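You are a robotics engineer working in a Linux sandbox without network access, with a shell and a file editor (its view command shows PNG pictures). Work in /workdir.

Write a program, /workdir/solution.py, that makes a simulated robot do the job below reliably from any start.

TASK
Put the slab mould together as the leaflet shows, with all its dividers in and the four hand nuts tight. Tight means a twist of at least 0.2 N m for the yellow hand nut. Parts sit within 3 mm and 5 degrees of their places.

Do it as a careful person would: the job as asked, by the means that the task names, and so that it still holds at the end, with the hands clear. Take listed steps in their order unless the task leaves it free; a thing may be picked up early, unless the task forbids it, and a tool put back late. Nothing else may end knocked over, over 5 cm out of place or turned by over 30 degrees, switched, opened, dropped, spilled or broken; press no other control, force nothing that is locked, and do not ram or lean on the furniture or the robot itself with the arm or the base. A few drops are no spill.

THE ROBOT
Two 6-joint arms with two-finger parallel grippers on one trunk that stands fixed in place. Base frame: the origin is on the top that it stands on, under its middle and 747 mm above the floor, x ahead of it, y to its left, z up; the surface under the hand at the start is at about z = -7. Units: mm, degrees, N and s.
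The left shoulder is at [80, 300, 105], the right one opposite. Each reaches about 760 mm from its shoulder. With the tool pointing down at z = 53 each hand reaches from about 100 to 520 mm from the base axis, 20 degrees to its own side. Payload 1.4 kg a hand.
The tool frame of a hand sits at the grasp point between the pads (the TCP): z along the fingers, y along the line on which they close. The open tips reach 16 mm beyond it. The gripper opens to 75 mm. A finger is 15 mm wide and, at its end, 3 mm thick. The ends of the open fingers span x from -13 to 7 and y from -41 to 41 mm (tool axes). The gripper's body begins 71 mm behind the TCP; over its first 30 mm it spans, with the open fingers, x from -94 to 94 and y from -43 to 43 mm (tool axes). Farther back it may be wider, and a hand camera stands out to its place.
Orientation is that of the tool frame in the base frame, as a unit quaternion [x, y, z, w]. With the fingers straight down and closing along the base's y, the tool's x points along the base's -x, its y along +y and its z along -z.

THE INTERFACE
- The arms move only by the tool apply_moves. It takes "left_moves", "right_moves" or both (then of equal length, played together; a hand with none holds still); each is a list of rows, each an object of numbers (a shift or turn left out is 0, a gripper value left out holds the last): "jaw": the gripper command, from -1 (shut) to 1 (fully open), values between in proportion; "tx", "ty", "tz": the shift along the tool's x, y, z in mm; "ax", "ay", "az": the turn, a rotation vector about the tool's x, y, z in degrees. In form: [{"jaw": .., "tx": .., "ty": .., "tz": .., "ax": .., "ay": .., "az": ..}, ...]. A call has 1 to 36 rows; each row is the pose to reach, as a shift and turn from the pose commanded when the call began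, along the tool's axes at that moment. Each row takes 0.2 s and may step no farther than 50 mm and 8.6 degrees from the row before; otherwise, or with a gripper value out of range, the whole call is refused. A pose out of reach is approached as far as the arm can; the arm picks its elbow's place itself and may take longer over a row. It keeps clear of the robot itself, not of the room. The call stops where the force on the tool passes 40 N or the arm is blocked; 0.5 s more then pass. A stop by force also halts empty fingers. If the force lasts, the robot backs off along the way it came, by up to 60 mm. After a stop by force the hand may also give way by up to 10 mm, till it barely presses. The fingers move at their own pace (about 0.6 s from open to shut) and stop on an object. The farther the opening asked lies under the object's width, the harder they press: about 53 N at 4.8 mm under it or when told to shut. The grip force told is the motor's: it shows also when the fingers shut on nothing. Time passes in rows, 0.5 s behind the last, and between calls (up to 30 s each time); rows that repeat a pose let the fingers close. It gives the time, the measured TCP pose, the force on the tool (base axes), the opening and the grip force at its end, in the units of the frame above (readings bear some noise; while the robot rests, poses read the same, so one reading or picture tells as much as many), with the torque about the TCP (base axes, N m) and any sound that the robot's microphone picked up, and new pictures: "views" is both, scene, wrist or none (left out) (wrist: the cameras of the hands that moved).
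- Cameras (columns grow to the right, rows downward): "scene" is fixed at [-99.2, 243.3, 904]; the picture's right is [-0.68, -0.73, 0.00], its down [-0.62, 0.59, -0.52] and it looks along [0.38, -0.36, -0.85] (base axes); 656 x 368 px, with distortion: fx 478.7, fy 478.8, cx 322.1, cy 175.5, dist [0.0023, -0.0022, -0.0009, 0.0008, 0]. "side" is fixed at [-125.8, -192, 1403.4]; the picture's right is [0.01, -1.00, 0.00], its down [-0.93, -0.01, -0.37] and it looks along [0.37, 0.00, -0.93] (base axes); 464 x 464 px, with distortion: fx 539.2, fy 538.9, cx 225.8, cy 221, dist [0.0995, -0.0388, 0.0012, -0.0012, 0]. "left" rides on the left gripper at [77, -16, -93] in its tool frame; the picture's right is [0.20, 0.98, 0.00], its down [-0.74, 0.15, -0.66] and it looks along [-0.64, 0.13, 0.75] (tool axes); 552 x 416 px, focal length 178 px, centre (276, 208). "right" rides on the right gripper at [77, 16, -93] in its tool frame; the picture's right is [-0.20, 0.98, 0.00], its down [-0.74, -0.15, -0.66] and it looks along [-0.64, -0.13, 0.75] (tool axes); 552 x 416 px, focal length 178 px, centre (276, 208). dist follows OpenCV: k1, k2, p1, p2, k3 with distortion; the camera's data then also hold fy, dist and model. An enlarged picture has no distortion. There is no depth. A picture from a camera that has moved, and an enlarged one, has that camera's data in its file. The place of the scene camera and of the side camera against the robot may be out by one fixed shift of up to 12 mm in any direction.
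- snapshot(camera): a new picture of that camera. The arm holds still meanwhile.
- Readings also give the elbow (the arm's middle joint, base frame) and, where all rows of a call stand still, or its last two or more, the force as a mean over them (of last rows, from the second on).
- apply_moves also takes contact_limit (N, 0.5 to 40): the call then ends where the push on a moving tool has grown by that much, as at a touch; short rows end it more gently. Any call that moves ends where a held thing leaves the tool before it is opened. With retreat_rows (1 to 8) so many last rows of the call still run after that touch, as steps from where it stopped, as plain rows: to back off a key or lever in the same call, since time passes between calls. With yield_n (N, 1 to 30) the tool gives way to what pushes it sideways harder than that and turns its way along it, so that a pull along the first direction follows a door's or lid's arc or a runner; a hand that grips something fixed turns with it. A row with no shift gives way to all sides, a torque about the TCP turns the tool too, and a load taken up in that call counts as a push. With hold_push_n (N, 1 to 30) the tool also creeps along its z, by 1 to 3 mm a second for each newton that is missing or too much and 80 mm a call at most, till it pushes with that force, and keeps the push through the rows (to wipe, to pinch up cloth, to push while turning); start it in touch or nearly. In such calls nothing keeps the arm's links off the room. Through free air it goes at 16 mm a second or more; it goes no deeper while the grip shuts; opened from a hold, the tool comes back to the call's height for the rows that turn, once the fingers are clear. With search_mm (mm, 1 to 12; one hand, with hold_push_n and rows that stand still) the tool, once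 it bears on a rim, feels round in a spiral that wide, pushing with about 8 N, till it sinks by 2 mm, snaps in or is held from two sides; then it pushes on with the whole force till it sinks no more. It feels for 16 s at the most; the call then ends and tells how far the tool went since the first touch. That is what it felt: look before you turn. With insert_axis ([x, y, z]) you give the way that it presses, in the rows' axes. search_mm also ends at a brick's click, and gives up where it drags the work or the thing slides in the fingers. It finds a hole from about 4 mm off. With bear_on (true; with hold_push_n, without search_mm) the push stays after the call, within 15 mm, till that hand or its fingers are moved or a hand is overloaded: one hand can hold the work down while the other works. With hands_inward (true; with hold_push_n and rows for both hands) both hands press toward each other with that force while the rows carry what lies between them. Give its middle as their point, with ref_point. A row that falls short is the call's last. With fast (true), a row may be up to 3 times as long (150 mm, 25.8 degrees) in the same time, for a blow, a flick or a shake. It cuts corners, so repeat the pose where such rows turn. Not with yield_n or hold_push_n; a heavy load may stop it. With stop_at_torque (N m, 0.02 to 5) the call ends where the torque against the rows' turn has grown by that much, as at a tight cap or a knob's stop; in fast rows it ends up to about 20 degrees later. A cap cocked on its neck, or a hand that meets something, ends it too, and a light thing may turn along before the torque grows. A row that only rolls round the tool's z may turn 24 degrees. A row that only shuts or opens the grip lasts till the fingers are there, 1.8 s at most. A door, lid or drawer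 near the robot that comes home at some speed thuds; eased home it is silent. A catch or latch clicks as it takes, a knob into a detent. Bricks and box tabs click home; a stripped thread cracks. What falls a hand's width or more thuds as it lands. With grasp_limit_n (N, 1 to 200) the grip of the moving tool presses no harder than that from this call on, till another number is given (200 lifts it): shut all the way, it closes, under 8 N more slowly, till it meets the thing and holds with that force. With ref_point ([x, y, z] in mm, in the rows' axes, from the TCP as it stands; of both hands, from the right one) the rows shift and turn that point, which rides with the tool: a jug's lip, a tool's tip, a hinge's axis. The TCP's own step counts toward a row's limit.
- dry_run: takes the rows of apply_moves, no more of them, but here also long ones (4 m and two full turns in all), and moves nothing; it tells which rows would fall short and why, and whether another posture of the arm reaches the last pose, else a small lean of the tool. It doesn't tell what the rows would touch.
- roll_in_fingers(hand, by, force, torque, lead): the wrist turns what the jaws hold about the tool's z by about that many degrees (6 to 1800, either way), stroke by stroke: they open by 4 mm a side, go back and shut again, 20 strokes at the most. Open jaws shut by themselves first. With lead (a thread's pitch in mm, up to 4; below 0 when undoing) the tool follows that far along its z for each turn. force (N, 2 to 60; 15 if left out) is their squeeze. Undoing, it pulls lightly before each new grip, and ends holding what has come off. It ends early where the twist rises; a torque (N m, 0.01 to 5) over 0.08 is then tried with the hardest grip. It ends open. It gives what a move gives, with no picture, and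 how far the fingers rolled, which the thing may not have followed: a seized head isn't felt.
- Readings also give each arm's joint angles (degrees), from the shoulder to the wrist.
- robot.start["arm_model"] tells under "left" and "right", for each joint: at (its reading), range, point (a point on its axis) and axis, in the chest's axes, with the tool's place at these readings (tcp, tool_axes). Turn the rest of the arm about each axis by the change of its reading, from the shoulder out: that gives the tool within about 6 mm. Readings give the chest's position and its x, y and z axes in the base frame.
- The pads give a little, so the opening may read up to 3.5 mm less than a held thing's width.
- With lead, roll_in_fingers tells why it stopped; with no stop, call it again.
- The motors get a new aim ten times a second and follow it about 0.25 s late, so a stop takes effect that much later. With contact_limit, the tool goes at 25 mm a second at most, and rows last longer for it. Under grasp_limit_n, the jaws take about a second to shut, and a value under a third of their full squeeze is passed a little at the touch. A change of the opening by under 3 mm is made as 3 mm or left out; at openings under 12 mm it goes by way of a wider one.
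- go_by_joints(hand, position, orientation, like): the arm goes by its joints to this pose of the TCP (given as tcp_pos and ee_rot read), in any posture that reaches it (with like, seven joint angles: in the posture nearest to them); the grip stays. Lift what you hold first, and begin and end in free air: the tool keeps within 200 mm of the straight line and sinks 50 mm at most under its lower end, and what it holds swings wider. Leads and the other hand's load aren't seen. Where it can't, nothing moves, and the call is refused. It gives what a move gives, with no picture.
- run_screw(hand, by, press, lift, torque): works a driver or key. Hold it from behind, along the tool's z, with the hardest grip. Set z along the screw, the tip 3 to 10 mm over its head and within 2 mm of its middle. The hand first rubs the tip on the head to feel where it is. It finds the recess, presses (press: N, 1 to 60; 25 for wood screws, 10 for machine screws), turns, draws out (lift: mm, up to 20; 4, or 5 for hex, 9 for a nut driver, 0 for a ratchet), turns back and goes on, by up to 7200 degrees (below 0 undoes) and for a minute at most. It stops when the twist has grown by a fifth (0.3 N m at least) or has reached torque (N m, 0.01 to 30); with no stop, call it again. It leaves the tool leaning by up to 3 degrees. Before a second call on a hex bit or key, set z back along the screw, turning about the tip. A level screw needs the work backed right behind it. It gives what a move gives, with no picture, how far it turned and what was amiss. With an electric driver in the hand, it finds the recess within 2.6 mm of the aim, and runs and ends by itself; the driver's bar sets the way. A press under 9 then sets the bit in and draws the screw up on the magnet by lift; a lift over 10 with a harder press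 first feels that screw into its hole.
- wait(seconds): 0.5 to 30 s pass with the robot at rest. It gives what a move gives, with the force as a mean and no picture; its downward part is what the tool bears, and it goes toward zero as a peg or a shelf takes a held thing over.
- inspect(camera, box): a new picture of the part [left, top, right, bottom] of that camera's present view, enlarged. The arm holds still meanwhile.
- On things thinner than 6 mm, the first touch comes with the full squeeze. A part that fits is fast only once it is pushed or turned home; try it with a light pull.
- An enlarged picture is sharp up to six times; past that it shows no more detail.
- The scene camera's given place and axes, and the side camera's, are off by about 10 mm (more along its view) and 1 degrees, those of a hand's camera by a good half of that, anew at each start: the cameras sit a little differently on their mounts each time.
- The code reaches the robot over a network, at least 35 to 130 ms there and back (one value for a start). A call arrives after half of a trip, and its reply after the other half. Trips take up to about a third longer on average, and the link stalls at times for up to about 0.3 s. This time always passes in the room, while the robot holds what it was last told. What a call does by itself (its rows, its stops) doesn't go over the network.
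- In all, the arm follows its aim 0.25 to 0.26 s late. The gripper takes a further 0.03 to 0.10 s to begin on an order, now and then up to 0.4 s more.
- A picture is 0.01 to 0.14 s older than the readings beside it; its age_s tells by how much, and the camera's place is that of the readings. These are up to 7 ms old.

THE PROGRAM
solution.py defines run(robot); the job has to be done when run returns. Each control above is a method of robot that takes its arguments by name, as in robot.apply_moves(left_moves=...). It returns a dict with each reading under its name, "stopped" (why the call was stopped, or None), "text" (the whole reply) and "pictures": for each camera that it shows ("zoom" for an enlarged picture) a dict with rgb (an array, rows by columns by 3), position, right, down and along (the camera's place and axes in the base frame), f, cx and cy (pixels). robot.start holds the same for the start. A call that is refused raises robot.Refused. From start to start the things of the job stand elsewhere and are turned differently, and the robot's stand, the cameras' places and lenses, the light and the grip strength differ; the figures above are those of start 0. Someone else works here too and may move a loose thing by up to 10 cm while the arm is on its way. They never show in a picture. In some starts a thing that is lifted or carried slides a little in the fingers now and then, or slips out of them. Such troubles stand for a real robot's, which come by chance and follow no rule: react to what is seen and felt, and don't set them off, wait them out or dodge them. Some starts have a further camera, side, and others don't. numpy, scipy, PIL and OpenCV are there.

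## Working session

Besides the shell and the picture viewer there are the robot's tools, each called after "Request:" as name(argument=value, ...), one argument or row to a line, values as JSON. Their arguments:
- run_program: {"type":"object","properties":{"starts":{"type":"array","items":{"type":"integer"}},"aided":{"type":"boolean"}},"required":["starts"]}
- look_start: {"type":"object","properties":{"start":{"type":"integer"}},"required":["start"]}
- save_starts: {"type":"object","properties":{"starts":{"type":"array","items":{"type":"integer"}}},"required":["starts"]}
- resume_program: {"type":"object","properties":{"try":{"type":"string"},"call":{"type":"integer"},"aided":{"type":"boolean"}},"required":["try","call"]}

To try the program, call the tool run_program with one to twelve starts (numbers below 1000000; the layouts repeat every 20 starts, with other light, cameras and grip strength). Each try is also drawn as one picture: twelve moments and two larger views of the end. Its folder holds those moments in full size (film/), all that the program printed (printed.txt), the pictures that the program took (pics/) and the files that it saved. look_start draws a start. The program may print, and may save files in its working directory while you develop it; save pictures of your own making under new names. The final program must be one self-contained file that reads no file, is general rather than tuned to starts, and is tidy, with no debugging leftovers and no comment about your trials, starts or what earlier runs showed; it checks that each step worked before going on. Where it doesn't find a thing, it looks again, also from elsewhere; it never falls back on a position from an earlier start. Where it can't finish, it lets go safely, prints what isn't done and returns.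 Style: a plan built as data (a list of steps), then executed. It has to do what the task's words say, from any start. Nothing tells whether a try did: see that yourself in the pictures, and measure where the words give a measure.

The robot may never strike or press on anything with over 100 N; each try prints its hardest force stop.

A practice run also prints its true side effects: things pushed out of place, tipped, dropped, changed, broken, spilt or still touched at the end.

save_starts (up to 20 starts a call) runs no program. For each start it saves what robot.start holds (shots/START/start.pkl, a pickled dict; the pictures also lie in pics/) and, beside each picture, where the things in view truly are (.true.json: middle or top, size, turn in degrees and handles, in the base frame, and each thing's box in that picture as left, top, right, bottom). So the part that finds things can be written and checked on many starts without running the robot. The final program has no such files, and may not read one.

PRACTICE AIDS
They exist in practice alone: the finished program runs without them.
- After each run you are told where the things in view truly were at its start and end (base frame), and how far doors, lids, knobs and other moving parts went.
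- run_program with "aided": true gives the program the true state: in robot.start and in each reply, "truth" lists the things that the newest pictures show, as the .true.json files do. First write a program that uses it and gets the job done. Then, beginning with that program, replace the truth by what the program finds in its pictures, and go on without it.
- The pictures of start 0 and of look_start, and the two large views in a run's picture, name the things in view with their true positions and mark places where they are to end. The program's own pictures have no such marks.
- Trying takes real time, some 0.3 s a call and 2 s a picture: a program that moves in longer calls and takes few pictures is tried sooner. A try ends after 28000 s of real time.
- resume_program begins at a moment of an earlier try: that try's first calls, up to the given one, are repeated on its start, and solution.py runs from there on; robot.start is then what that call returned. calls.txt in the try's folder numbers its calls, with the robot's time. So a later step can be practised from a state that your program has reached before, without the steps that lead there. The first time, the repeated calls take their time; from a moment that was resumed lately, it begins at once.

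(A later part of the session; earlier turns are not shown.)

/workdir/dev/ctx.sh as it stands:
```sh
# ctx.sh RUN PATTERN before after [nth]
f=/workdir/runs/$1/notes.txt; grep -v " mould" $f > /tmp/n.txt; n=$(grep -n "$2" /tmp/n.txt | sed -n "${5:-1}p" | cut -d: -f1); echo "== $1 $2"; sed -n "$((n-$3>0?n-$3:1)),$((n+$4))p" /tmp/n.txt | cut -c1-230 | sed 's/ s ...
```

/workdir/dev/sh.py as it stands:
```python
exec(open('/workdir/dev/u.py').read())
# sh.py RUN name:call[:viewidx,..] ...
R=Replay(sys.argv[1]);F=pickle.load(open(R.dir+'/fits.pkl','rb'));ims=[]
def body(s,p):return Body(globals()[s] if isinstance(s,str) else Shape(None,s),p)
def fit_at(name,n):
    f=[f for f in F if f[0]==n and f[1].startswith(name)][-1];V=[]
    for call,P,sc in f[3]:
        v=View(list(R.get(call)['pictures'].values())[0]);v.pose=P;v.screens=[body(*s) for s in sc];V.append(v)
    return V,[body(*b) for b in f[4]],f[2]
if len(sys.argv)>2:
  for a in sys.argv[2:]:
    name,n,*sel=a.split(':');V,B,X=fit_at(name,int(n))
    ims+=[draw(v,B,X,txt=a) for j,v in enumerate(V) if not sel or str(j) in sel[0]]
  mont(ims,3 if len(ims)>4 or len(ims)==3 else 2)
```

```bash
cd /workdir && sed -n 1,50p src_024/j_nuts.py; python3 - <<'E'
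import glob,re
rows=[]
for f in sorted(glob.glob('/workdir/runs/02[146]_start*/notes.txt')):
    L=[l for l in open(f) if ' mould' not in l];hop=None;seq=[]
    for i,l in enumerate(L):
        if ' hop ' in l:hop=l;seq=[]
        if hop and 'hop hand nut' in hop:
            nums=lambda s:[float(x) for x in re.findall(r'-?\d+\.\d*',s)]
            if 'at mouth' in l:seq.append(nums(l)[2])
            if '! turned' in l:
                left=[x for x in L[i:i+4] if ' sight ' in x]
                rows.append((seq[-1],f.split('/')[-2],seq,nums(l),nums(hop)[3:6],left[0].split()[3] if left else None))
rows.sort(key=lambda r:-r[0])
for r in rows[:30]:print(r)
print(len(rows));import numpy as np
print(np.percentile([r[0] for r in rows],[0,10,25,50,75,90]))
print(sorted([z for r in rows for z in r[2][:-1]]))
E
```

```text
# ---------------------------------------------------------------- the hand nuts

HAND_NUT = KINDS["hand nut"]
RUNNING_GRIP, SNUG_TWIST, FINAL_TWIST = 15, 0.15, 0.38


def arc(first, last, step):
    return np.linspace(first, last, int(abs(last - first) / step) + 2)[1:]


def start_nut(bench, kind):
    """Puts one more nut on its stud and gives it a first turn."""
    hold, hop = fetch(bench, kind)
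    arm, seat = hop.arm, inv(bench.plate) @ hop.goal
    mouth = kind.entry - seat[2, 3]
    hold.sight()
    for sway in (0.3, 0.8, 1.2, 1.8):
        arm.settle(hold.tool_for(hold.plate @ seat, mouth + 4), 0.8, 2)
        hold.sight()
        note("lined up", hold.ends(seat).ravel())
        feel_in(hold, hold.plate @ seat, mouth + 2, THREAD_START - 3, sway)
        note("at mouth", (hold.ends(seat) - (0, 0, mouth)).ravel(), arm.read("wrist_force"))
        x, y, z = hold.ends(seat).mean(0)
        if np.hypot(x, y) < 2.5 and z < THREAD_START + 1.7:
            break
    else:
        raise Trouble("the hand nut does not go onto its stud")
    places = hold.plate @ seat @ hinge(2, arc(0, -230, 7))
    reach = leeway(arm.joints_for(np.array([hold.tool_for(places, rise) for rise in (0, 26)]))).min(0)
    places = places[:max(1, np.argmin(np.r_[reach > 1, False]))]
    bench.hold = None  # from its first turn on, the nut belongs to the mould and must not be lifted again
    arm.send(forward(arm.side, arm.joints_for(hold.tool_for(places, z - 3.5)) + arm.trim))
    turned = turn(z=yaw_of(inv(hold.plate @ seat) @ hold.pose()))
    note("! turned", len(places) * 7, z, (inv(places[-1]) @ hold.pose())[:3, 3], arm.twist_on(places[-1]))
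    release(hold)
    confirm_seated(bench, hop, hold.part, seat @ turned @ shift(z=THREAD_START))


class Spanner:
    """A hand that turns a nut on its stud, stroke by stroke. Turns are counted about the seat's z axis."""

    def __init__(self, bench, index):
        self.bench, self.seat = bench, HAND_NUT.seats[index]
        self.place = bench.plate @ self.seat
        self.nut = inv(self.seat) @ bench.seated.pop((HAND_NUT.name, index)).pose
        self.arm, self.grasp, self.first, self.last = self.best_stroke()
        bench.tried.append(self.tool_at(self.first))

(-1.7, '026_start111', [-1.25, -1.7], [7.3, 0.73, -0.71, 7.61, 0.06], [0.0, -30.0, 0.0], '0.17')
(-1.74, '026_start103', [-1.74], [7.26, -0.31, -1.81, 7.42, 0.09], [-22.47, -38.93, -57.05], '0.20')
(-1.85, '026_start105', [-1.85], [7.15, 0.59, 1.66, 6.3, -0.04], [0.0, -0.0, 60.0], '0.89')
(-2.01, '024_start88', [-2.01], [6.99, -0.02, 0.35, 6.6, 0.09], [0.0, -7.0, 0.0], '0.97')
(-2.03, '024_start88', [-2.03], [6.97, 1.2, -0.24, 5.97, 0.09], [0.0, -15.0, 0.0], '0.93')
(-2.04, '024_start94', [-2.04], [6.96, 2.34, -1.68, 6.33, 0.09], [7.33, -4.23, 119.82], '0.90')
(-2.1, '024_start97', [-2.1], [6.9, 0.31, 0.72, 6.46, 0.03], [-7.33, -4.23, -119.82], '0.88')
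(-2.2, '026_start100', [-2.2], [6.8, -0.55, 1.33, 6.26, -0.0], [7.85, -13.6, 59.64], '0.93')
(-2.22, '026_start107', [-2.22], [6.78, -1.34, -1.06, 6.47, 0.05], [3.67, -6.35, 59.92], '0.94')
(-2.29, '024_start84', [-2.29], [6.71, -0.19, 0.42, 6.24, 0.05], [0.0, -0.0, 180.0], '0.95')
(-2.32, '026_start108', [-2.32], [6.68, 0.7, 0.01, 6.15, 0.14], [0.0, -7.0, 0.0], '0.91')
(-2.33, '024_start93', [-2.33], [6.67, 0.11, 0.6, 6.09, 0.07], [-0.0, -0.0, -120.0], '0.92')
(-2.4, '024_start88', [-2.4], [6.6, -0.1, 0.67, 6.08, 0.07], [0.0, -0.0, 180.0], '0.94')
(-2.41, '021_start60', [-2.41], [6.59, -0.87, 1.23, 5.91, 0.06], [7.33, -4.23, 119.82], '0.89')
(-2.44, '021_start78', [0.65, -2.44], [6.56, -0.17, -0.54, 6.03, 0.03], [-7.33, -4.23, -119.82], '0.94')
(-2.47, '021_start62', [0.84, -2.47], [6.53, -1.11, 1.58, 6.03, 0.05], [-0.0, -0.0, -60.0], '0.86')
(-2.47, '021_start65', [-2.47], [6.53, 0.76, 0.27, 6.11, 0.09], [0.0, -7.0, 0.0], '0.96')
(-2.47, '021_start72', [-2.47], [6.53, -0.38, 0.11, 5.47, 0.02], [10.99, -0.0, 179.66], '0.96')
(-2.48, '024_start83', [-2.48], [6.52, -2.54, 0.43, 5.74, 0.04], [0.0, -7.0, 0.0], '0.92')
(-2.48, '026_start110', [-2.48], [6.52, -0.5, -0.71, 5.81, 0.01], [0.0, -0.0, 180.0], '0.94')
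(-2.49, '024_start95', [-2.49], [6.51, 0.37, 0.29, 6.2, -0.04], [10.99, -0.0, 179.66], '0.92')
(-2.58, '026_start106', [-0.83, -2.58], [6.42, 0.07, -0.56, 5.83, 0.02], [-15.69, -9.06, -119.2], '0.92')
(-2.61, '026_start108', [-2.61], [6.39, -0.43, 0.81, 5.56, 0.07], [-0.0, -0.0, -120.0], '0.95')
(-2.62, '021_start61', [-2.62], [6.38, 1.02, 0.72, 5.34, 0.04], [-3.67, -6.35, -59.92], '0.95')
(-2.62, '021_start78', [-2.62], [6.38, 2.03, 0.14, 5.47, 0.09], [0.0, -15.0, 0.0], '0.95')
(-2.63, '026_start104', [-2.63], [6.37, -0.11, 0.51, 5.71, -0.02], [0.0, -7.0, 0.0], '0.94')
(-2.63, '026_start109', [-2.63], [6.37, -0.46, 0.49, 5.54, 0.05], [0.0, -7.0, 0.0], '0.94')
(-2.64, '021_start66', [-2.64], [6.36, 0.5, 2.01, 5.4, -0.0], [-7.33, -4.23, -119.82], '0.96')
(-2.64, '021_start73', [-2.64], [6.36, -0.71, -0.28, 5.8, 0.09], [0.0, -7.0, 0.0], '0.92')
(-2.65, '024_start98', [-2.65], [6.35, 0.74, 0.8, 5.54, 0.04], [7.85, -13.6, 59.64], '0.95')
115
[-4.27  -3.676 -3.36  -2.98  -2.645 -2.358]
[-1.25, -0.83, -0.66, -0.52, -0.44, -0.28, -0.12, -0.06, 0.08, 0.09, 0.24, 0.36, 0.53, 0.65, 0.81, 0.84]
```

```bash
cd /workdir && bash dev/ctx.sh 026_start102 TROUBLE 90 22 2 | cut -c1-190
```

```text
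== 026_start102 TROUBLE
1131 held 0.79 [-0.5 0.2 -7.86 0.07 -0.76 0.01]
1131 lined up [ 0.08 0.88 48.26 0.08 0.53 48.33]
1141 sight sup 0.79 n 246 [-0.03 0.34 -0.06 0.12 0.14 0.11]
1141 held 0.79 [-0.53 0.34 -7.92 0.12 -0.62 0.11]
1141 at mouth [ 2.55 -0.29 -1.31 2.56 -1.14 -2.75] [-0.5 1.7 1.1]
1152 sight sup 0.76 n 244 [-0.08 0.27 -0.08 0.08 -0.04 0.07]
1152 held 0.76 [-0.6 0.27 -8.01 0.08 -0.66 0.07]
1152 lined up [-1.37 -1.46 42.99 -1.37 -1.4 43.06]
1162 sight sup 0.80 n 231 [-0.07 0.31 -0.01 0.11 0.05 0.1 ]
1162 held 0.8 [-0.67 0.31 -8.02 0.11 -0.61 0.1 ]
1162 at mouth [-0.83 0.69 -9.22 -0.83 0.48 -8.63] [ 0.1 -0.8 -0.8]
1163 down [ 0.35 1.75 16.36 0.35 1.25 16.8 ] [-0.5 1. -0.6]
1164 down [-0.03 0.5 4.65 -0.03 0.6 5.03] [-1.1 2.9 -1.4]
1165 down [-0.19 0.05 -0.63 -0.18 0.76 -0.32] [ 0.2 -1.3 0.7]
1166 down [ 0.31 0.7 -0.75 0.31 0.81 -0.83] [0.6 1. 0.1]
1175 sight sup 0.91 n 173 [-0.22 0.32 -0.29 0.03 0.25 0. ]
1175 held 0.91 [-0.89 0.32 -8.31 0.03 -0.35 0. ]
1175 end [-0.14 -0.11 -0.85 -0.13 0.86 -0.26]
1187 sight sup 0.91 n 249 [ 0.23 0.34 -0.37 -0.29 -0.04 -0.15]
1187 left [ 0.23 0.12 -0.31 0.23 0.56 -0.42]
1187 === STATE put in short divider 3 1153.0
1187 hop short divider left [50. 0. 40.19 0. 10. 0. ] 3 [ 295.44 -131.36 20. ]
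1191 part sup 0.95 n 189 [ 0.75 2.09 -0.8 -0.01 -0.05 0.19]
1196 gripped 3.2 [-0.28 -0. -1.38 0. -0.07 -0. ]
1207 sight sup 0.91 n 302 [-1.52 0.06 1.36 -0.34 -0.9 -0.11]
1207 held 0.91 [-1.79 0.06 -0.03 -0.34 -0.97 -0.11]
1218 sight sup 0.90 n 301 [-0.05 0.14 0.07 -0.32 0.01 -0.13]
1218 held 0.9 [-1.84 0.14 0.05 -0.32 -0.96 -0.13]
1218 lined up [-0.12 0.61 45.02 -0.12 0.44 45.15]
1229 sight sup 0.92 n 301 [-0.44 -0.44 -0.14 -0.42 -0.11 -0.1 ]
1229 held 0.92 [-2.28 -0.44 -0.1 -0.42 -1.07 -0.1 ]
1229 at mouth [-0.45 -0.31 -4.19 -0.45 -0.67 -4.15] [ 0.9 -0.6 -0.1]
1230 down [ 0.2 0.21 25.28 0.2 0.15 25.32] [ 0.9 -1.4 -0.1]
1231 down [ 0.15 -0.48 13.57 0.15 -0.53 13.67] [-0.2 -0.3 -1. ]
1232 down [-0.38 -0.03 2.53 -0.38 -0.13 3.38] [-0.5 -1.4 0.6]
1233 down [-1.55 -0.14 -0.03 -1.54 -1.08 1.04] [-2.2 3.1 -0.4]
1234 down [-1.36 -0.14 0.05 -1.36 -0.79 1.2 ] [0. 0.6 0.5]
1243 sight sup 0.90 n 254 [ 1.14 0.07 0.2 -0.19 0.66 -0.12]
1243 held 0.9 [-1.15 0.07 0.12 -0.19 -0.41 -0.12]
1243 end [0.21 0.47 0.01 0.22 0.08 2.34]
1256 sight sup 0.97 n 310 [-0.21 0.12 -0.35 -0.1 0.03 0.1 ]
1256 left [-0.21 0.26 -0.39 -0.21 -0.02 -0.3 ]
1256 === STATE put in short divider 4 1217.8
1256 hop clamp bar right [ 0. 0. 18.42 10.99 -0. 179.66] 0 [210.45 -63.96 60. ]
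1261 part sup 0.74 n 159 [-0.71 2.34 1.43 0.13 0.27 0.3 ]
1266 gripped 21.1 [-0.49 -0. 0.57 -0. 0.21 -0. ]
1277 sight sup 0.56 n 202 [-0.8 -0.27 0.32 0.05 1.14 -0.11]
1277 held 0.56 [-1.29 -0.27 0.89 0.05 1.35 -0.11]
1288 sight sup 0.54 n 195 [-2.94 -0.2 0. 0.03 -0.07 -0.02]
1288 held 0.54 [-4.23 -0.2 0.97 0.03 1.29 -0.02]
1288 lined up [-2.83 -0.62 26.66 -2.82 -2.84 24.64]
1298 sight sup 0.69 n 240 [-1.42 -0.1 0.54 0.13 0.13 -0.36]
1298 held 0.69 [-5.64 -0.1 1.54 0.13 1.41 -0.36]
1298 at mouth [-4.54 -0.46 -6.42 -4.44 1.49 0.71] [ 0.4 -1.1 0.7]
1308 sight sup 0.62 n 221 [-2.15 0.05 -0.87 0.02 0.74 0.01]
1308 held 0.62 [-7.81 0.05 0.72 0.02 2.15 0.01]
1308 lined up [-1.61 1.58 23.18 -1.59 -1.33 26.07]
1318 sight sup 0.62 n 214 [-1.63 0.06 0.49 0.08 0.39 -0.13]
1318 held 0.62 [-9.42 0.06 1.27 0.08 2.55 -0.13]
1318 at mouth [-4.5 -0.18 -5.43 -4.42 1.63 1.04] [-0.1 -0.8 0.7]
1329 sight sup 0.63 n 226 [-2.59 0.07 -0.72 0.02 0.75 0.24]
1329 held 0.63 [-12.04 0.07 0.67 0.03 3.29 0.23]
1329 lined up [-2.47 0.71 23.25 -2.44 -1.26 26.57]
1339 sight sup 0.60 n 209 [ 4.29 0.09 0.4 0.05 -0.03 0.01]
1339 held 0.6 [-7.73 0.09 0.82 0.05 3.27 0. ]
1339 at mouth [ 2.57 -0.53 -6.28 2.67 1.08 1.23] [-1.2 -0.5 0.5]
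1350 sight sup 0.69 n 245 [ 0.77 0.08 0.24 0.05 -0.14 -0.03]
1350 held 0.69 [-6.95 0.08 1.02 0.05 3.13 -0.03]
1350 lined up [ 1.4 1.12 26.97 1.41 0.01 25.55]
1360 sight sup 0.56 n 196 [-2.16 -0.05 0.34 0.1 0.35 -0.2 ]
1360 held 0.56 [-9.09 -0.05 1.47 0.1 3.48 -0.2 ]
1360 at mouth [-4.57 -0.07 -6.52 -4.47 0.97 1.17] [-0.3 -0.9 0.9]
1371 sight sup 0.65 n 232 [-3.76 0.04 -0.17 0.1 -0.09 -0.14]
1371 held 0.65 [-12.85 0.04 1.53 0.09 3.39 -0.14]
1371 lined up [-2.89 1.15 27.07 -2.89 0.82 26.03]
1381 sight sup 0.59 n 200 [-1.95 0.15 1.5 -0.01 0.54 -0.37]
1381 held 0.59 [-14.71 0.15 3.14 -0.02 3.93 -0.37]
1381 at mouth [-3.55 1.87 -5.86 -3.47 1.44 1.07] [-1.1 -0.2 -0.2]
1392 sight sup 0.58 n 199 [-3.22 0.05 -1.43 0.06 0.84 0.08]
1392 held 0.58 [-18.02 0.05 1.94 0.06 4.77 0.08]
1392 lined up [-2.25 1.27 22.73 -2.23 0.48 26.18]
1402 sight sup 0.61 n 211 [ 2.13 0.18 -0.07 0.1 0.8 -0.13]
1402 held 0.61 [-15.9 0.18 1.69 0.1 5.57 -0.13]
1402 at mouth [ 1.96 -0.31 -8.81 2.12 1.75 0.78] [0.7 0.4 0.5]
1413 sight sup 0.63 n 214 [-1.66 0.08 0.35 0.07 -0.05 -0.08]
1413 held 0.63 [-17.52 0.08 2.2 0.07 5.52 -0.08]
1413 lined up [-1.61 1.25 26.18 -1.61 0.45 25. ]
1423 sight sup 0.58 n 192 [ 3.66 -0.26 1.12 0.07 1.25 -0.14]
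1423 held 0.58 [-13.76 -0.26 2.96 0.07 6.77 -0.14]
1423 at mouth [ 1.5 0.31 -9.96 1.72 1.62 1.4 ] [0.5 0.6 0.7]
1423 ! TROUBLE 1370.4 the clamp bar does not go into its seat
1428 set down [-0.13 0.74 2.78 0.44 0.24 0. ]
1524 ! in seat clamp bar 0 0.27 290 [ 0.05 -2.91 -10.51 0.3 -0.45 0.05]
1524 ! in seat clamp bar 1 0.21 269 [ -0.59 -2.64 -11.27 0.29 -0.06 0.02]
1524 hop clamp bar right [ 0. 0. 19.52 34.35 -0. 176.69] 1 [382.86 -68.64 60. ]
1528 part sup 0.96 n 215 [ 0.38 1.13 0.8 0.08 0.33 -0.03]
1532 gripped 20.7 [-0.87 -0. 0.3 0. -0.05 -0. ]
1543 sight sup 0.74 n 339 [ 0.25 0.02 0.48 -0.08 0.54 0.04]
1543 held 0.74 [-0.61 0.02 0.78 -0.08 0.49 0.04]
1554 sight sup 0.79 n 366 [-0.41 0.01 0.04 -0.08 1.34 -0.07]
1554 held 0.79 [-1.02 0.01 0.82 -0.08 1.82 -0.07]
1554 lined up [ 0.04 0.31 24.19 0.11 2.6 30.46]
1564 sight sup 0.83 n 378 [-0.22 0.23 -0.47 0.05 0.75 -0.24]
1564 held 0.83 [-1.26 0.23 0.36 0.05 2.57 -0.24]
1564 at mouth [-1.64 2.6 0.29 -1.51 5.23 8.51] [ 1.9 -0.7 4.2]
1575 sight sup 0.79 n 375 [ 0. 0.16 0.03 -0.09 0.48 -0.24]
1575 held 0.79 [-1.25 0.16 0.4 -0.1 3.06 -0.24]
1575 lined up [-3.26 2.42 23.59 -3.18 2.4 30.49]
1585 sight sup 0.82 n 387 [-0.1 0.15 -0.29 -0.08 0.45 -0.16]
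1585 held 0.82 [-1.37 0.15 0.11 -0.09 3.51 -0.16]
1585 at mouth [-3.33 3.73 0.1 -3.18 2.77 9.39] [ 1.5 -0.3 5. ]
1596 sight sup 0.82 n 389 [-0.04 0.03 0.37 -0.14 0.88 -0.17]
1596 held 0.82 [-1.39 0.03 0.48 -0.14 4.39 -0.16]
```

```bash
cd /workdir && python3 dev/sh.py 026_start102 sight:1298 sight:1339 && cp tmp/a.png tmp/b.png; python3 dev/sh.py 026_start111 sight:1428:12 sight:1442:12 && cp tmp/a.png tmp/c.png;  grep -n "mould" runs/026_start102/notes.txt | awk -F'[: ]' '$2>1256 && $2<1750' | cut -c1-130 | head -90
```

```text
628:1271 mould sup 0.83 n 1412 [ 0.2   1.61 -0.03  0.07 -0.05 -0.05]
629:1273 mould:scene sup 0.93 n 686 [-1.4   0.97  1.53 -0.12 -0.    0.04]
630:1275 mould:side sup 0.61 n 1068 [ 0.59  0.41 -2.7  -0.21  0.06 -0.1 ]
631:1277 mould:left sup 0.25 n 220 [ 0.31 -0.61 -3.25  0.03 -0.43  0.08]
634:1282 mould sup 0.87 n 1346 [-0.46  0.53 -0.16  0.08 -0.09 -0.19]
635:1284 mould:scene sup 0.87 n 604 [ 0.02 -0.37  0.12 -0.05 -0.02 -0.  ]
636:1286 mould:side sup 0.61 n 1075 [-0.02 -0.44 -0.21 -0.14  0.03 -0.01]
637:1288 mould:left sup 0.36 n 332 [ 1.1  -0.69 -2.95 -0.09 -0.5   0.12]
641:1292 mould sup 0.83 n 1268 [-0.    0.77  0.22  0.05 -0.04  0.09]
642:1294 mould:scene sup 0.88 n 591 [ 0.07 -0.07  0.07 -0.04 -0.01  0.02]
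643:1296 mould:side sup 0.61 n 1022 [ 0.22 -0.19 -0.5  -0.07  0.    0.03]
644:1298 mould:left sup 0.37 n 339 [ 1.11 -0.9  -3.03 -0.06 -0.51  0.17]
648:1302 mould sup 0.84 n 1313 [ 0.12  0.64  0.19  0.12 -0.19 -0.06]
649:1304 mould:scene sup 0.90 n 638 [ 0.   -0.17 -0.01 -0.02 -0.01 -0.02]
650:1306 mould:side sup 0.61 n 1037 [-0.05 -0.18  0.16 -0.03  0.01 -0.03]
651:1308 mould:left sup 0.38 n 349 [ 1.1  -0.95 -2.96 -0.06 -0.5   0.13]
655:1312 mould sup 0.83 n 1273 [-0.34  0.39  0.02  0.06 -0.14 -0.1 ]
656:1314 mould:scene sup 0.90 n 610 [-0.1   0.    0.14  0.   -0.    0.  ]
657:1316 mould:side sup 0.61 n 1032 [-0.01 -0.14 -0.03 -0.02 -0.01  0.02]
658:1318 mould:left sup 0.37 n 340 [ 1.09 -1.14 -3.   -0.05 -0.51  0.16]
662:1323 mould sup 0.88 n 1330 [ 0.19  0.2   0.17  0.04 -0.26 -0.09]
663:1325 mould:scene sup 0.92 n 654 [ 0.13 -0.15 -0.1  -0.    0.01  0.01]
664:1327 mould:side sup 0.61 n 1052 [-0.05 -0.07  0.34 -0.02  0.01  0.01]
665:1329 mould:left sup 0.38 n 351 [ 1.17 -1.14 -2.96 -0.04 -0.49  0.16]
669:1333 mould sup 0.85 n 1276 [-0.42 -0.14 -0.05  0.06 -0.04 -0.  ]
670:1335 mould:scene sup 0.89 n 602 [-0.08  0.    0.08 -0.01 -0.    0.02]
671:1337 mould:side sup 0.61 n 1032 [ 0.07 -0.07 -0.33 -0.   -0.01  0.03]
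672:1339 mould:left sup 0.38 n 357 [ 1.18 -1.21 -3.   -0.03 -0.5   0.21]
676:1344 mould sup 0.84 n 1351 [ 0.24  0.2  -0.03  0.13 -0.24 -0.01]
677:1346 mould:scene sup 0.93 n 667 [ 0.1   0.01 -0.05  0.02  0.    0.01]
678:1348 mould:side sup 0.61 n 1034 [ 0.1   0.03 -0.09  0.01  0.01 -0.  ]
679:1350 mould:left sup 0.38 n 349 [ 1.05 -1.1  -3.05  0.03 -0.48  0.16]
683:1354 mould sup 0.83 n 1278 [-0.02  0.41 -0.13  0.14 -0.09 -0.  ]
684:1356 mould:scene sup 0.90 n 611 [-0.09 -0.    0.04 -0.    0.   -0.  ]
685:1358 mould:side sup 0.61 n 1030 [-0.02 -0.04 -0.07 -0.01 -0.    0.01]
686:1360 mould:left sup 0.39 n 358 [ 0.94 -1.33 -3.07 -0.07 -0.49  0.19]
690:1365 mould sup 0.83 n 1329 [ 0.59  0.38  0.16  0.04 -0.16  0.02]
691:1367 mould:scene sup 0.94 n 679 [ 0.09 -0.18 -0.11  0.01  0.    0.  ]
692:1369 mould:side sup 0.61 n 1038 [-0.02 -0.08  0.07  0.01  0.   -0.01]
693:1371 mould:left sup 0.38 n 348 [ 0.94 -1.2  -3.07  0.09 -0.47  0.12]
697:1375 mould sup 0.84 n 1281 [-0.99 -0.57 -0.24  0.13 -0.18 -0.32]
698:1377 mould:scene sup 0.89 n 601 [-0.27  0.12  0.2  -0.    0.   -0.01]
699:1379 mould:side sup 0.61 n 1033 [-0.15  0.04  0.02  0.03  0.01  0.  ]
700:1381 mould:left sup 0.38 n 353 [ 0.87 -1.46 -3.07 -0.05 -0.5   0.18]
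704:1386 mould sup 0.84 n 1340 [-0.12 -0.31 -0.21  0.12 -0.25 -0.1 ]
705:1388 mould:scene sup 0.93 n 661 [ 0.31 -0.06 -0.18 -0.01  0.01  0.05]
706:1390 mould:side sup 0.62 n 1032 [ 0.24  0.01 -0.05 -0.02 -0.01  0.06]
707:1392 mould:left sup 0.38 n 353 [ 0.9  -1.29 -3.1   0.02 -0.47  0.19]
711:1396 mould sup 0.86 n 1302 [ 0.24 -0.21 -0.14 -0.   -0.21 -0.05]
712:1398 mould:scene sup 0.88 n 593 [ 0.03  0.04  0.02 -0.02 -0.01  0.04]
713:1400 mould:side sup 0.61 n 1024 [ 0.07  0.06 -0.16 -0.01  0.    0.02]
714:1402 mould:left sup 0.38 n 356 [ 1.2  -1.19 -3.02 -0.03 -0.5   0.26]
718:1407 mould sup 0.83 n 1351 [-0.47 -0.58 -0.06  0.12 -0.19 -0.16]
719:1409 mould:scene sup 0.91 n 663 [ 0.04 -0.05 -0.13  0.01 -0.    0.01]
720:1411 mould:side sup 0.62 n 1036 [-0.1   0.04  0.18 -0.    0.    0.  ]
721:1413 mould:left sup 0.38 n 352 [ 0.93 -1.11 -3.06  0.01 -0.47  0.23]
725:1417 mould sup 0.82 n 1257 [ 0.15  0.18 -0.2   0.04 -0.14  0.1 ]
726:1419 mould:scene sup 0.88 n 589 [ 0.    0.2   0.11 -0.01  0.    0.03]
727:1421 mould:side sup 0.61 n 1038 [0.08 0.14 0.05 0.03 0.   0.03]
728:1423 mould:left sup 0.38 n 353 [ 0.74 -1.2  -3.21 -0.04 -0.47  0.26]
734:1524 ! mould at 0.78 0.32 [-0.87 -0.17  0.13 -0.18 -0.   -0.18]
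740:1537 mould sup 0.82 n 1461 [0.6  0.7  0.08 0.35 0.05 0.36]
741:1539 mould:scene sup 0.87 n 843 [ 1.21 -0.28 -0.51 -0.03 -0.01  0.21]
742:1541 mould:side sup 0.82 n 593 [ 0.39  0.24  2.47  0.07 -0.17  0.23]
743:1543 mould:left sup 0.54 n 562 [-0.24 -0.68 -3.47 -0.11 -0.4   0.18]
746:1548 mould sup 0.83 n 1366 [ 0.35  0.34 -0.01  0.28  0.    0.24]
747:1550 mould:scene sup 0.93 n 910 [ 0.07 -0.24 -0.16  0.05 -0.05  0.01]
748:1552 mould:side sup 0.84 n 614 [-0.09 -0.1   0.04  0.09 -0.04 -0.07]
749:1554 mould:left sup 0.92 n 957 [-0.03 -0.67 -3.48  0.04 -0.38  0.13]
753:1558 mould sup 0.78 n 1280 [ 0.67  0.58 -0.79  0.26 -0.15  0.14]
754:1560 mould:scene sup 0.92 n 908 [ 0.01 -0.11 -0.08  0.03 -0.02 -0.01]
755:1562 mould:side sup 0.79 n 623 [-0.06 -0.03 -0.04  0.03 -0.   -0.04]
756:1564 mould:left sup 0.92 n 951 [-0.09 -0.73 -3.49  0.04 -0.38  0.09]
760:1569 mould sup 0.79 n 1325 [ 0.14  0.35 -0.4   0.23 -0.09  0.18]
761:1571 mould:scene sup 0.92 n 912 [-0.05 -0.2  -0.1   0.   -0.01 -0.02]
762:1573 mould:side sup 0.82 n 638 [-0.14 -0.11 -0.    0.02  0.01 -0.02]
763:1575 mould:left sup 0.91 n 951 [-0.01 -0.77 -3.4   0.04 -0.39  0.07]
767:1579 mould sup 0.78 n 1280 [ 0.1   0.7  -0.87  0.3  -0.01  0.17]
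768:1581 mould:scene sup 0.93 n 917 [-0.08 -0.01  0.05  0.01  0.   -0.03]
769:1583 mould:side sup 0.80 n 638 [ 0.   -0.03 -0.1   0.01 -0.01 -0.03]
770:1585 mould:left sup 0.92 n 955 [-0.62  0.46 -3.55  0.08 -0.38 -0.1 ]
774:1590 mould sup 0.83 n 1326 [-0.63  0.54 -0.05  0.38  0.17  0.19]
775:1592 mould:scene sup 0.92 n 910 [ 0.04 -0.19 -0.06  0.   -0.   -0.03]
776:1594 mould:side sup 0.82 n 635 [-0.05 -0.16  0.11  0.01  0.   -0.03]
777:1596 mould:left sup 0.92 n 954 [-0.02 -0.93 -3.39  0.05 -0.39  0.01]
781:1600 mould sup 0.78 n 1274 [-0.24  0.13 -0.64  0.32  0.04  0.08]
782:1602 mould:scene sup 0.93 n 918 [ 0.11 -0.07  0.01  0.01  0.   -0.03]
783:1604 mould:side sup 0.82 n 645 [ 0.13  0.05 -0.05  0.01  0.   -0.03]
784:1606 mould:left sup 0.93 n 963 [-0.44  0.24 -3.53  0.07 -0.39 -0.17]
788:1611 mould sup 0.83 n 1330 [-0.66  0.7   0.29  0.54  0.2   0.14]
```

View /workdir/tmp/b.png

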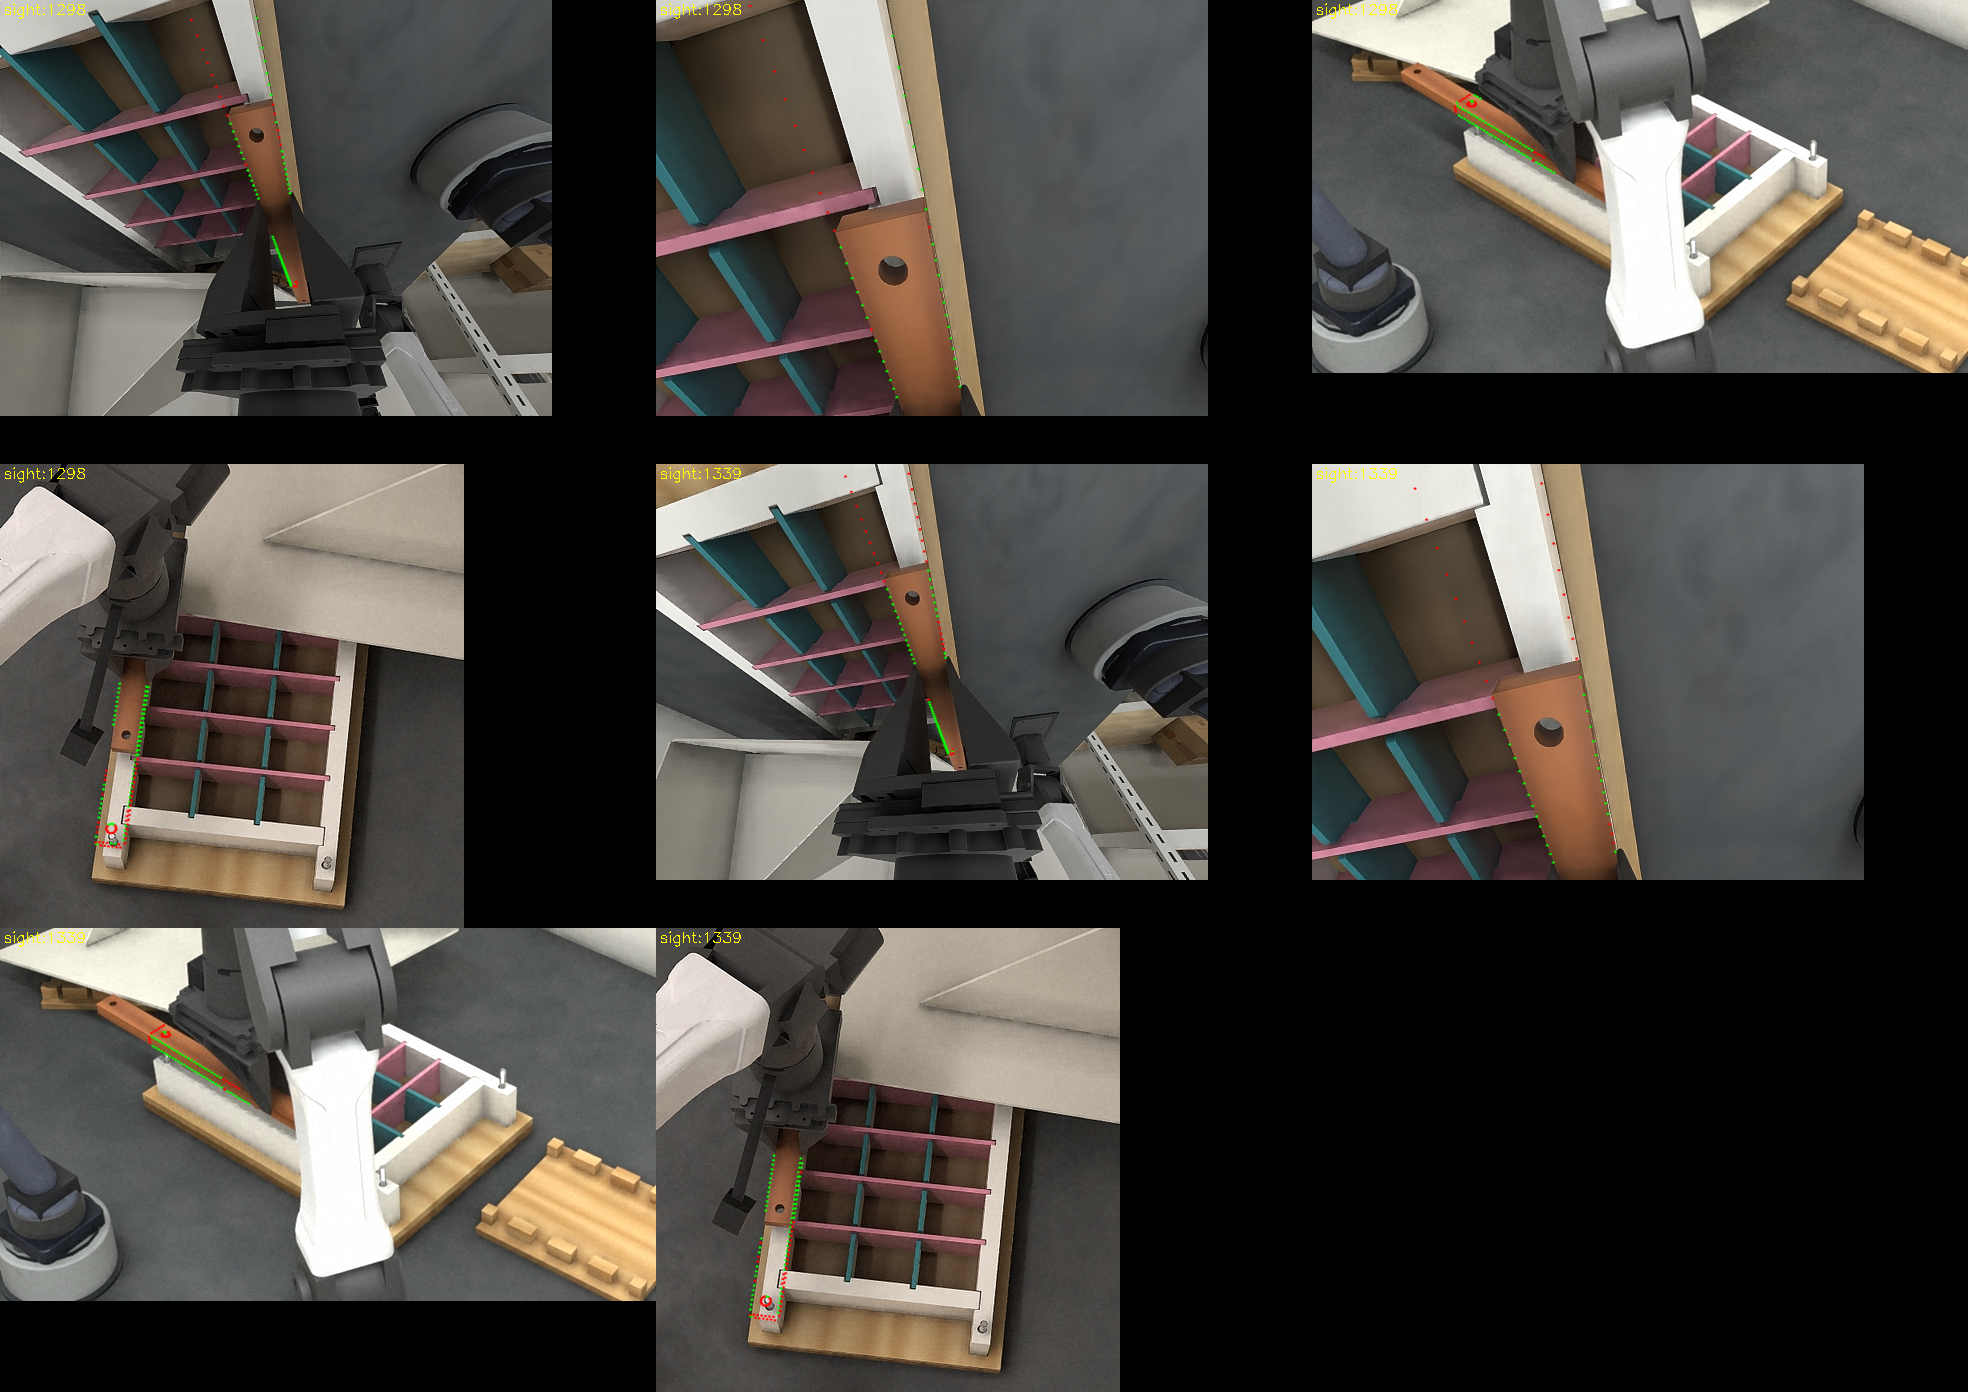

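View /workdir/runs/026_start102/film.png

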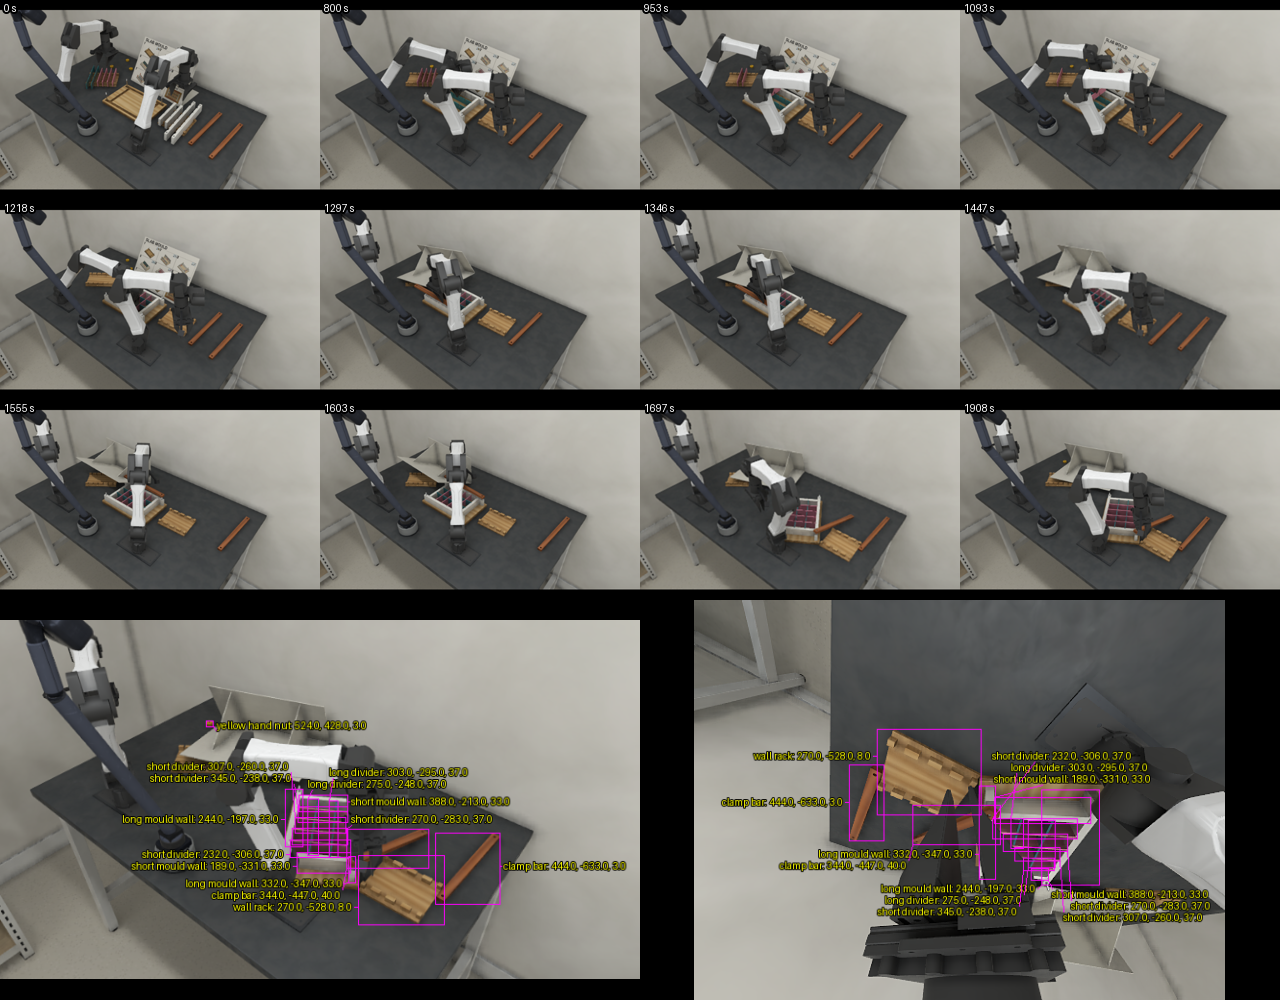

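View /workdir/tmp/c.png

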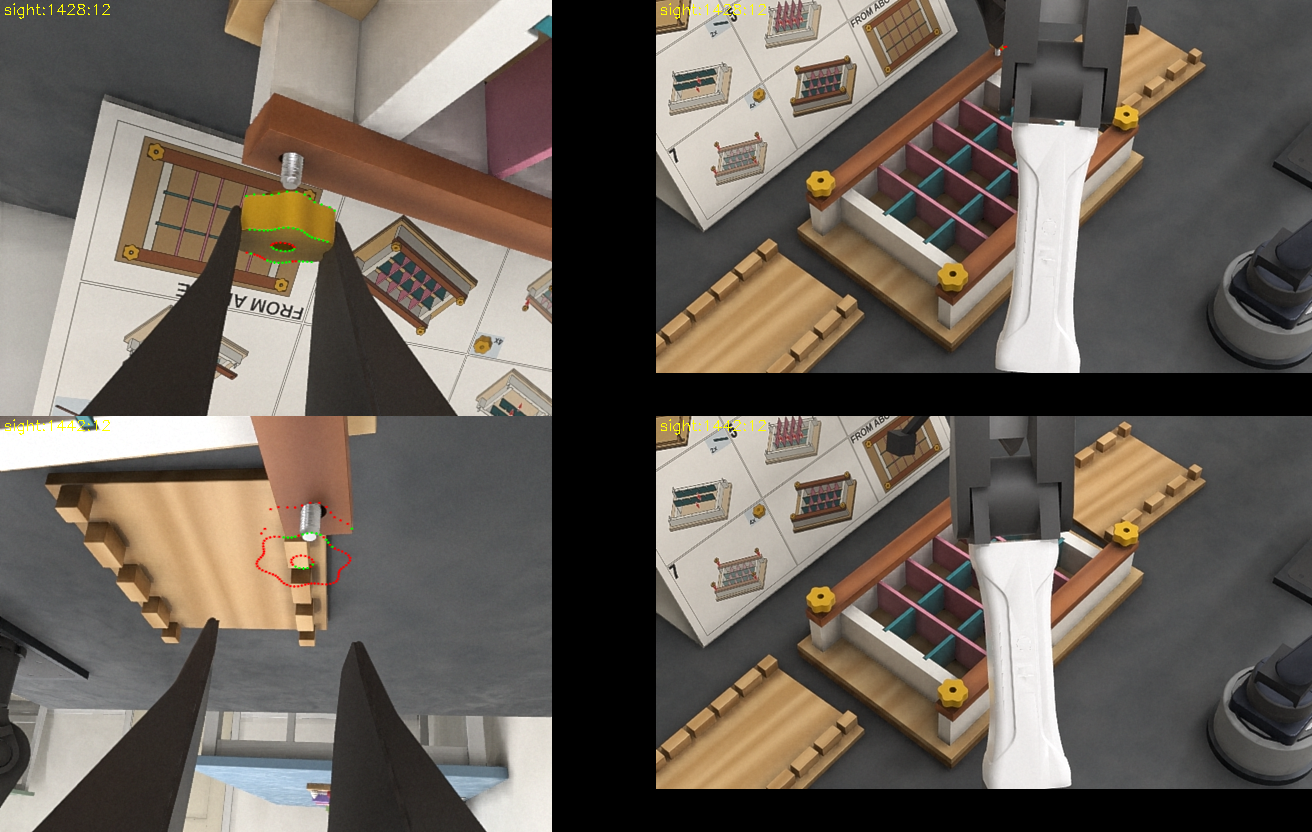

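```bash
cd /workdir && python3 dev/sh.py 026_start102 part:1261 part:1191 ; python3 - <<'E'
import glob,re,numpy as np
S={}
for f in sorted(glob.glob('/workdir/runs/02[146]_start*/notes.txt')):
    hop=None
    for l in open(f):
        if ' hop ' in l:hop=' '.join(l.split()[2:4])
        if ' part sup' in l:S.setdefault(hop,[]).append((float(l.split()[3]),f.split('/')[-2],l.split()[0]))
        if ' left [' in l and hop=='hand nut':S.setdefault('z',[]).append(float(re.findall(r'-?\d+\.\d*',l)[2]))
z=S.pop('z');print(np.percentile(z,[0,2,10,50,90,98,100]))
for k,v in S.items():print(k,len(v),np.median([x[0] for x in v]),sorted(v)[:14])
E
```

```text
[-2.29   -0.7656 -0.484  17.5    19.52   19.61   19.69  ]
long wall 100 0.93 [(0.22, '024_start80', '240'), (0.22, '024_start80', '240'), (0.72, '021_start61', '294'), (0.73, '024_start80', '145'), (0.75, '024_start80', '207'), (0.78, '021_start73', '220'), (0.79, '024_start94', '208'), (0.8, '024_start93', '222'), (0.82, '021_start63', '205'), (0.83, '021_start61', '204'), (0.83, '021_start63', '143'), (0.83, '026_start110', '262'), (0.84, '026_start110', '279'), (0.85, '021_start62', '222')]
short wall 80 0.96 [(0.79, '024_start98', '282'), (0.8, '024_start83', '371'), (0.83, '024_start94', '268'), (0.84, '024_start84', '273'), (0.86, '024_start89', '364'), (0.88, '021_start61', '428'), (0.88, '021_start66', '714'), (0.88, '024_start91', '287'), (0.88, '026_start107', '416'), (0.89, '021_start65', '269'), (0.9, '024_start84', '332'), (0.9, '026_start102', '448'), (0.91, '024_start95', '329'), (0.91, '026_start110', '416')]
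long divider 65 0.8 [(0.62, '021_start66', '894'), (0.63, '026_start106', '570'), (0.64, '026_start107', '551'), (0.66, '026_start103', '580'), (0.67, '026_start108', '501'), (0.69, '021_start62', '743'), (0.69, '026_start110', '570'), (0.7, '024_start88', '422'), (0.71, '024_start95', '541'), (0.72, '024_start95', '406'), (0.73, '026_start110', '502'), (0.75, '021_start78', '463'), (0.75, '024_start94', '405'), (0.75, '026_start101', '488')]
short divider 131 0.95 [(0.82, '021_start60', '708'), (0.82, '026_start106', '837'), (0.84, '026_start106', '771'), (0.85, '024_start83', '710'), (0.87, '026_start106', '636'), (0.88, '024_start88', '785'), (0.88, '026_start104', '893'), (0.88, '026_start108', '705'), (0.88, '026_start108', '841'), (0.89, '021_start61', '847'), (0.89, '024_start95', '818'), (0.89, '024_start98', '522'), (0.89, '026_start101', '864'), (0.9, '021_start60', '644')]
clamp bar 70 0.985 [(0.0, '024_start98', '823'), (0.0, '026_start108', '910'), (0.74, '026_start102', '1261'), (0.75, '024_start98', '826'), (0.77, '026_start108', '910'), (0.86, '024_start98', '823'), (0.91, '021_start62', '1160'), (0.91, '021_start73', '875'), (0.93, '021_start62', '1101'), (0.93, '021_start73', '818'), (0.93, '026_start107', '958'), (0.95, '024_start83', '962'), (0.95, '024_start97', '847'), (0.95, '026_start109', '999')]
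hand nut 166 0.98 [(0.0, '021_start61', '1255'), (0.0, '021_start61', '1255'), (0.0, '021_start62', '1311'), (0.0, '021_start62', '1311'), (0.0, '021_start65', '1169'), (0.0, '021_start65', '1169'), (0.0, '021_start68', '1056'), (0.0, '026_start103', '1588'), (0.0, '026_start103', '1588'), (0.0, '026_start104', '1093'), (0.01, '021_start68', '1056'), (0.03, '026_start104', '1093'), (0.08, '021_start63', '1043'), (0.11, '021_start63', '1043')]
```

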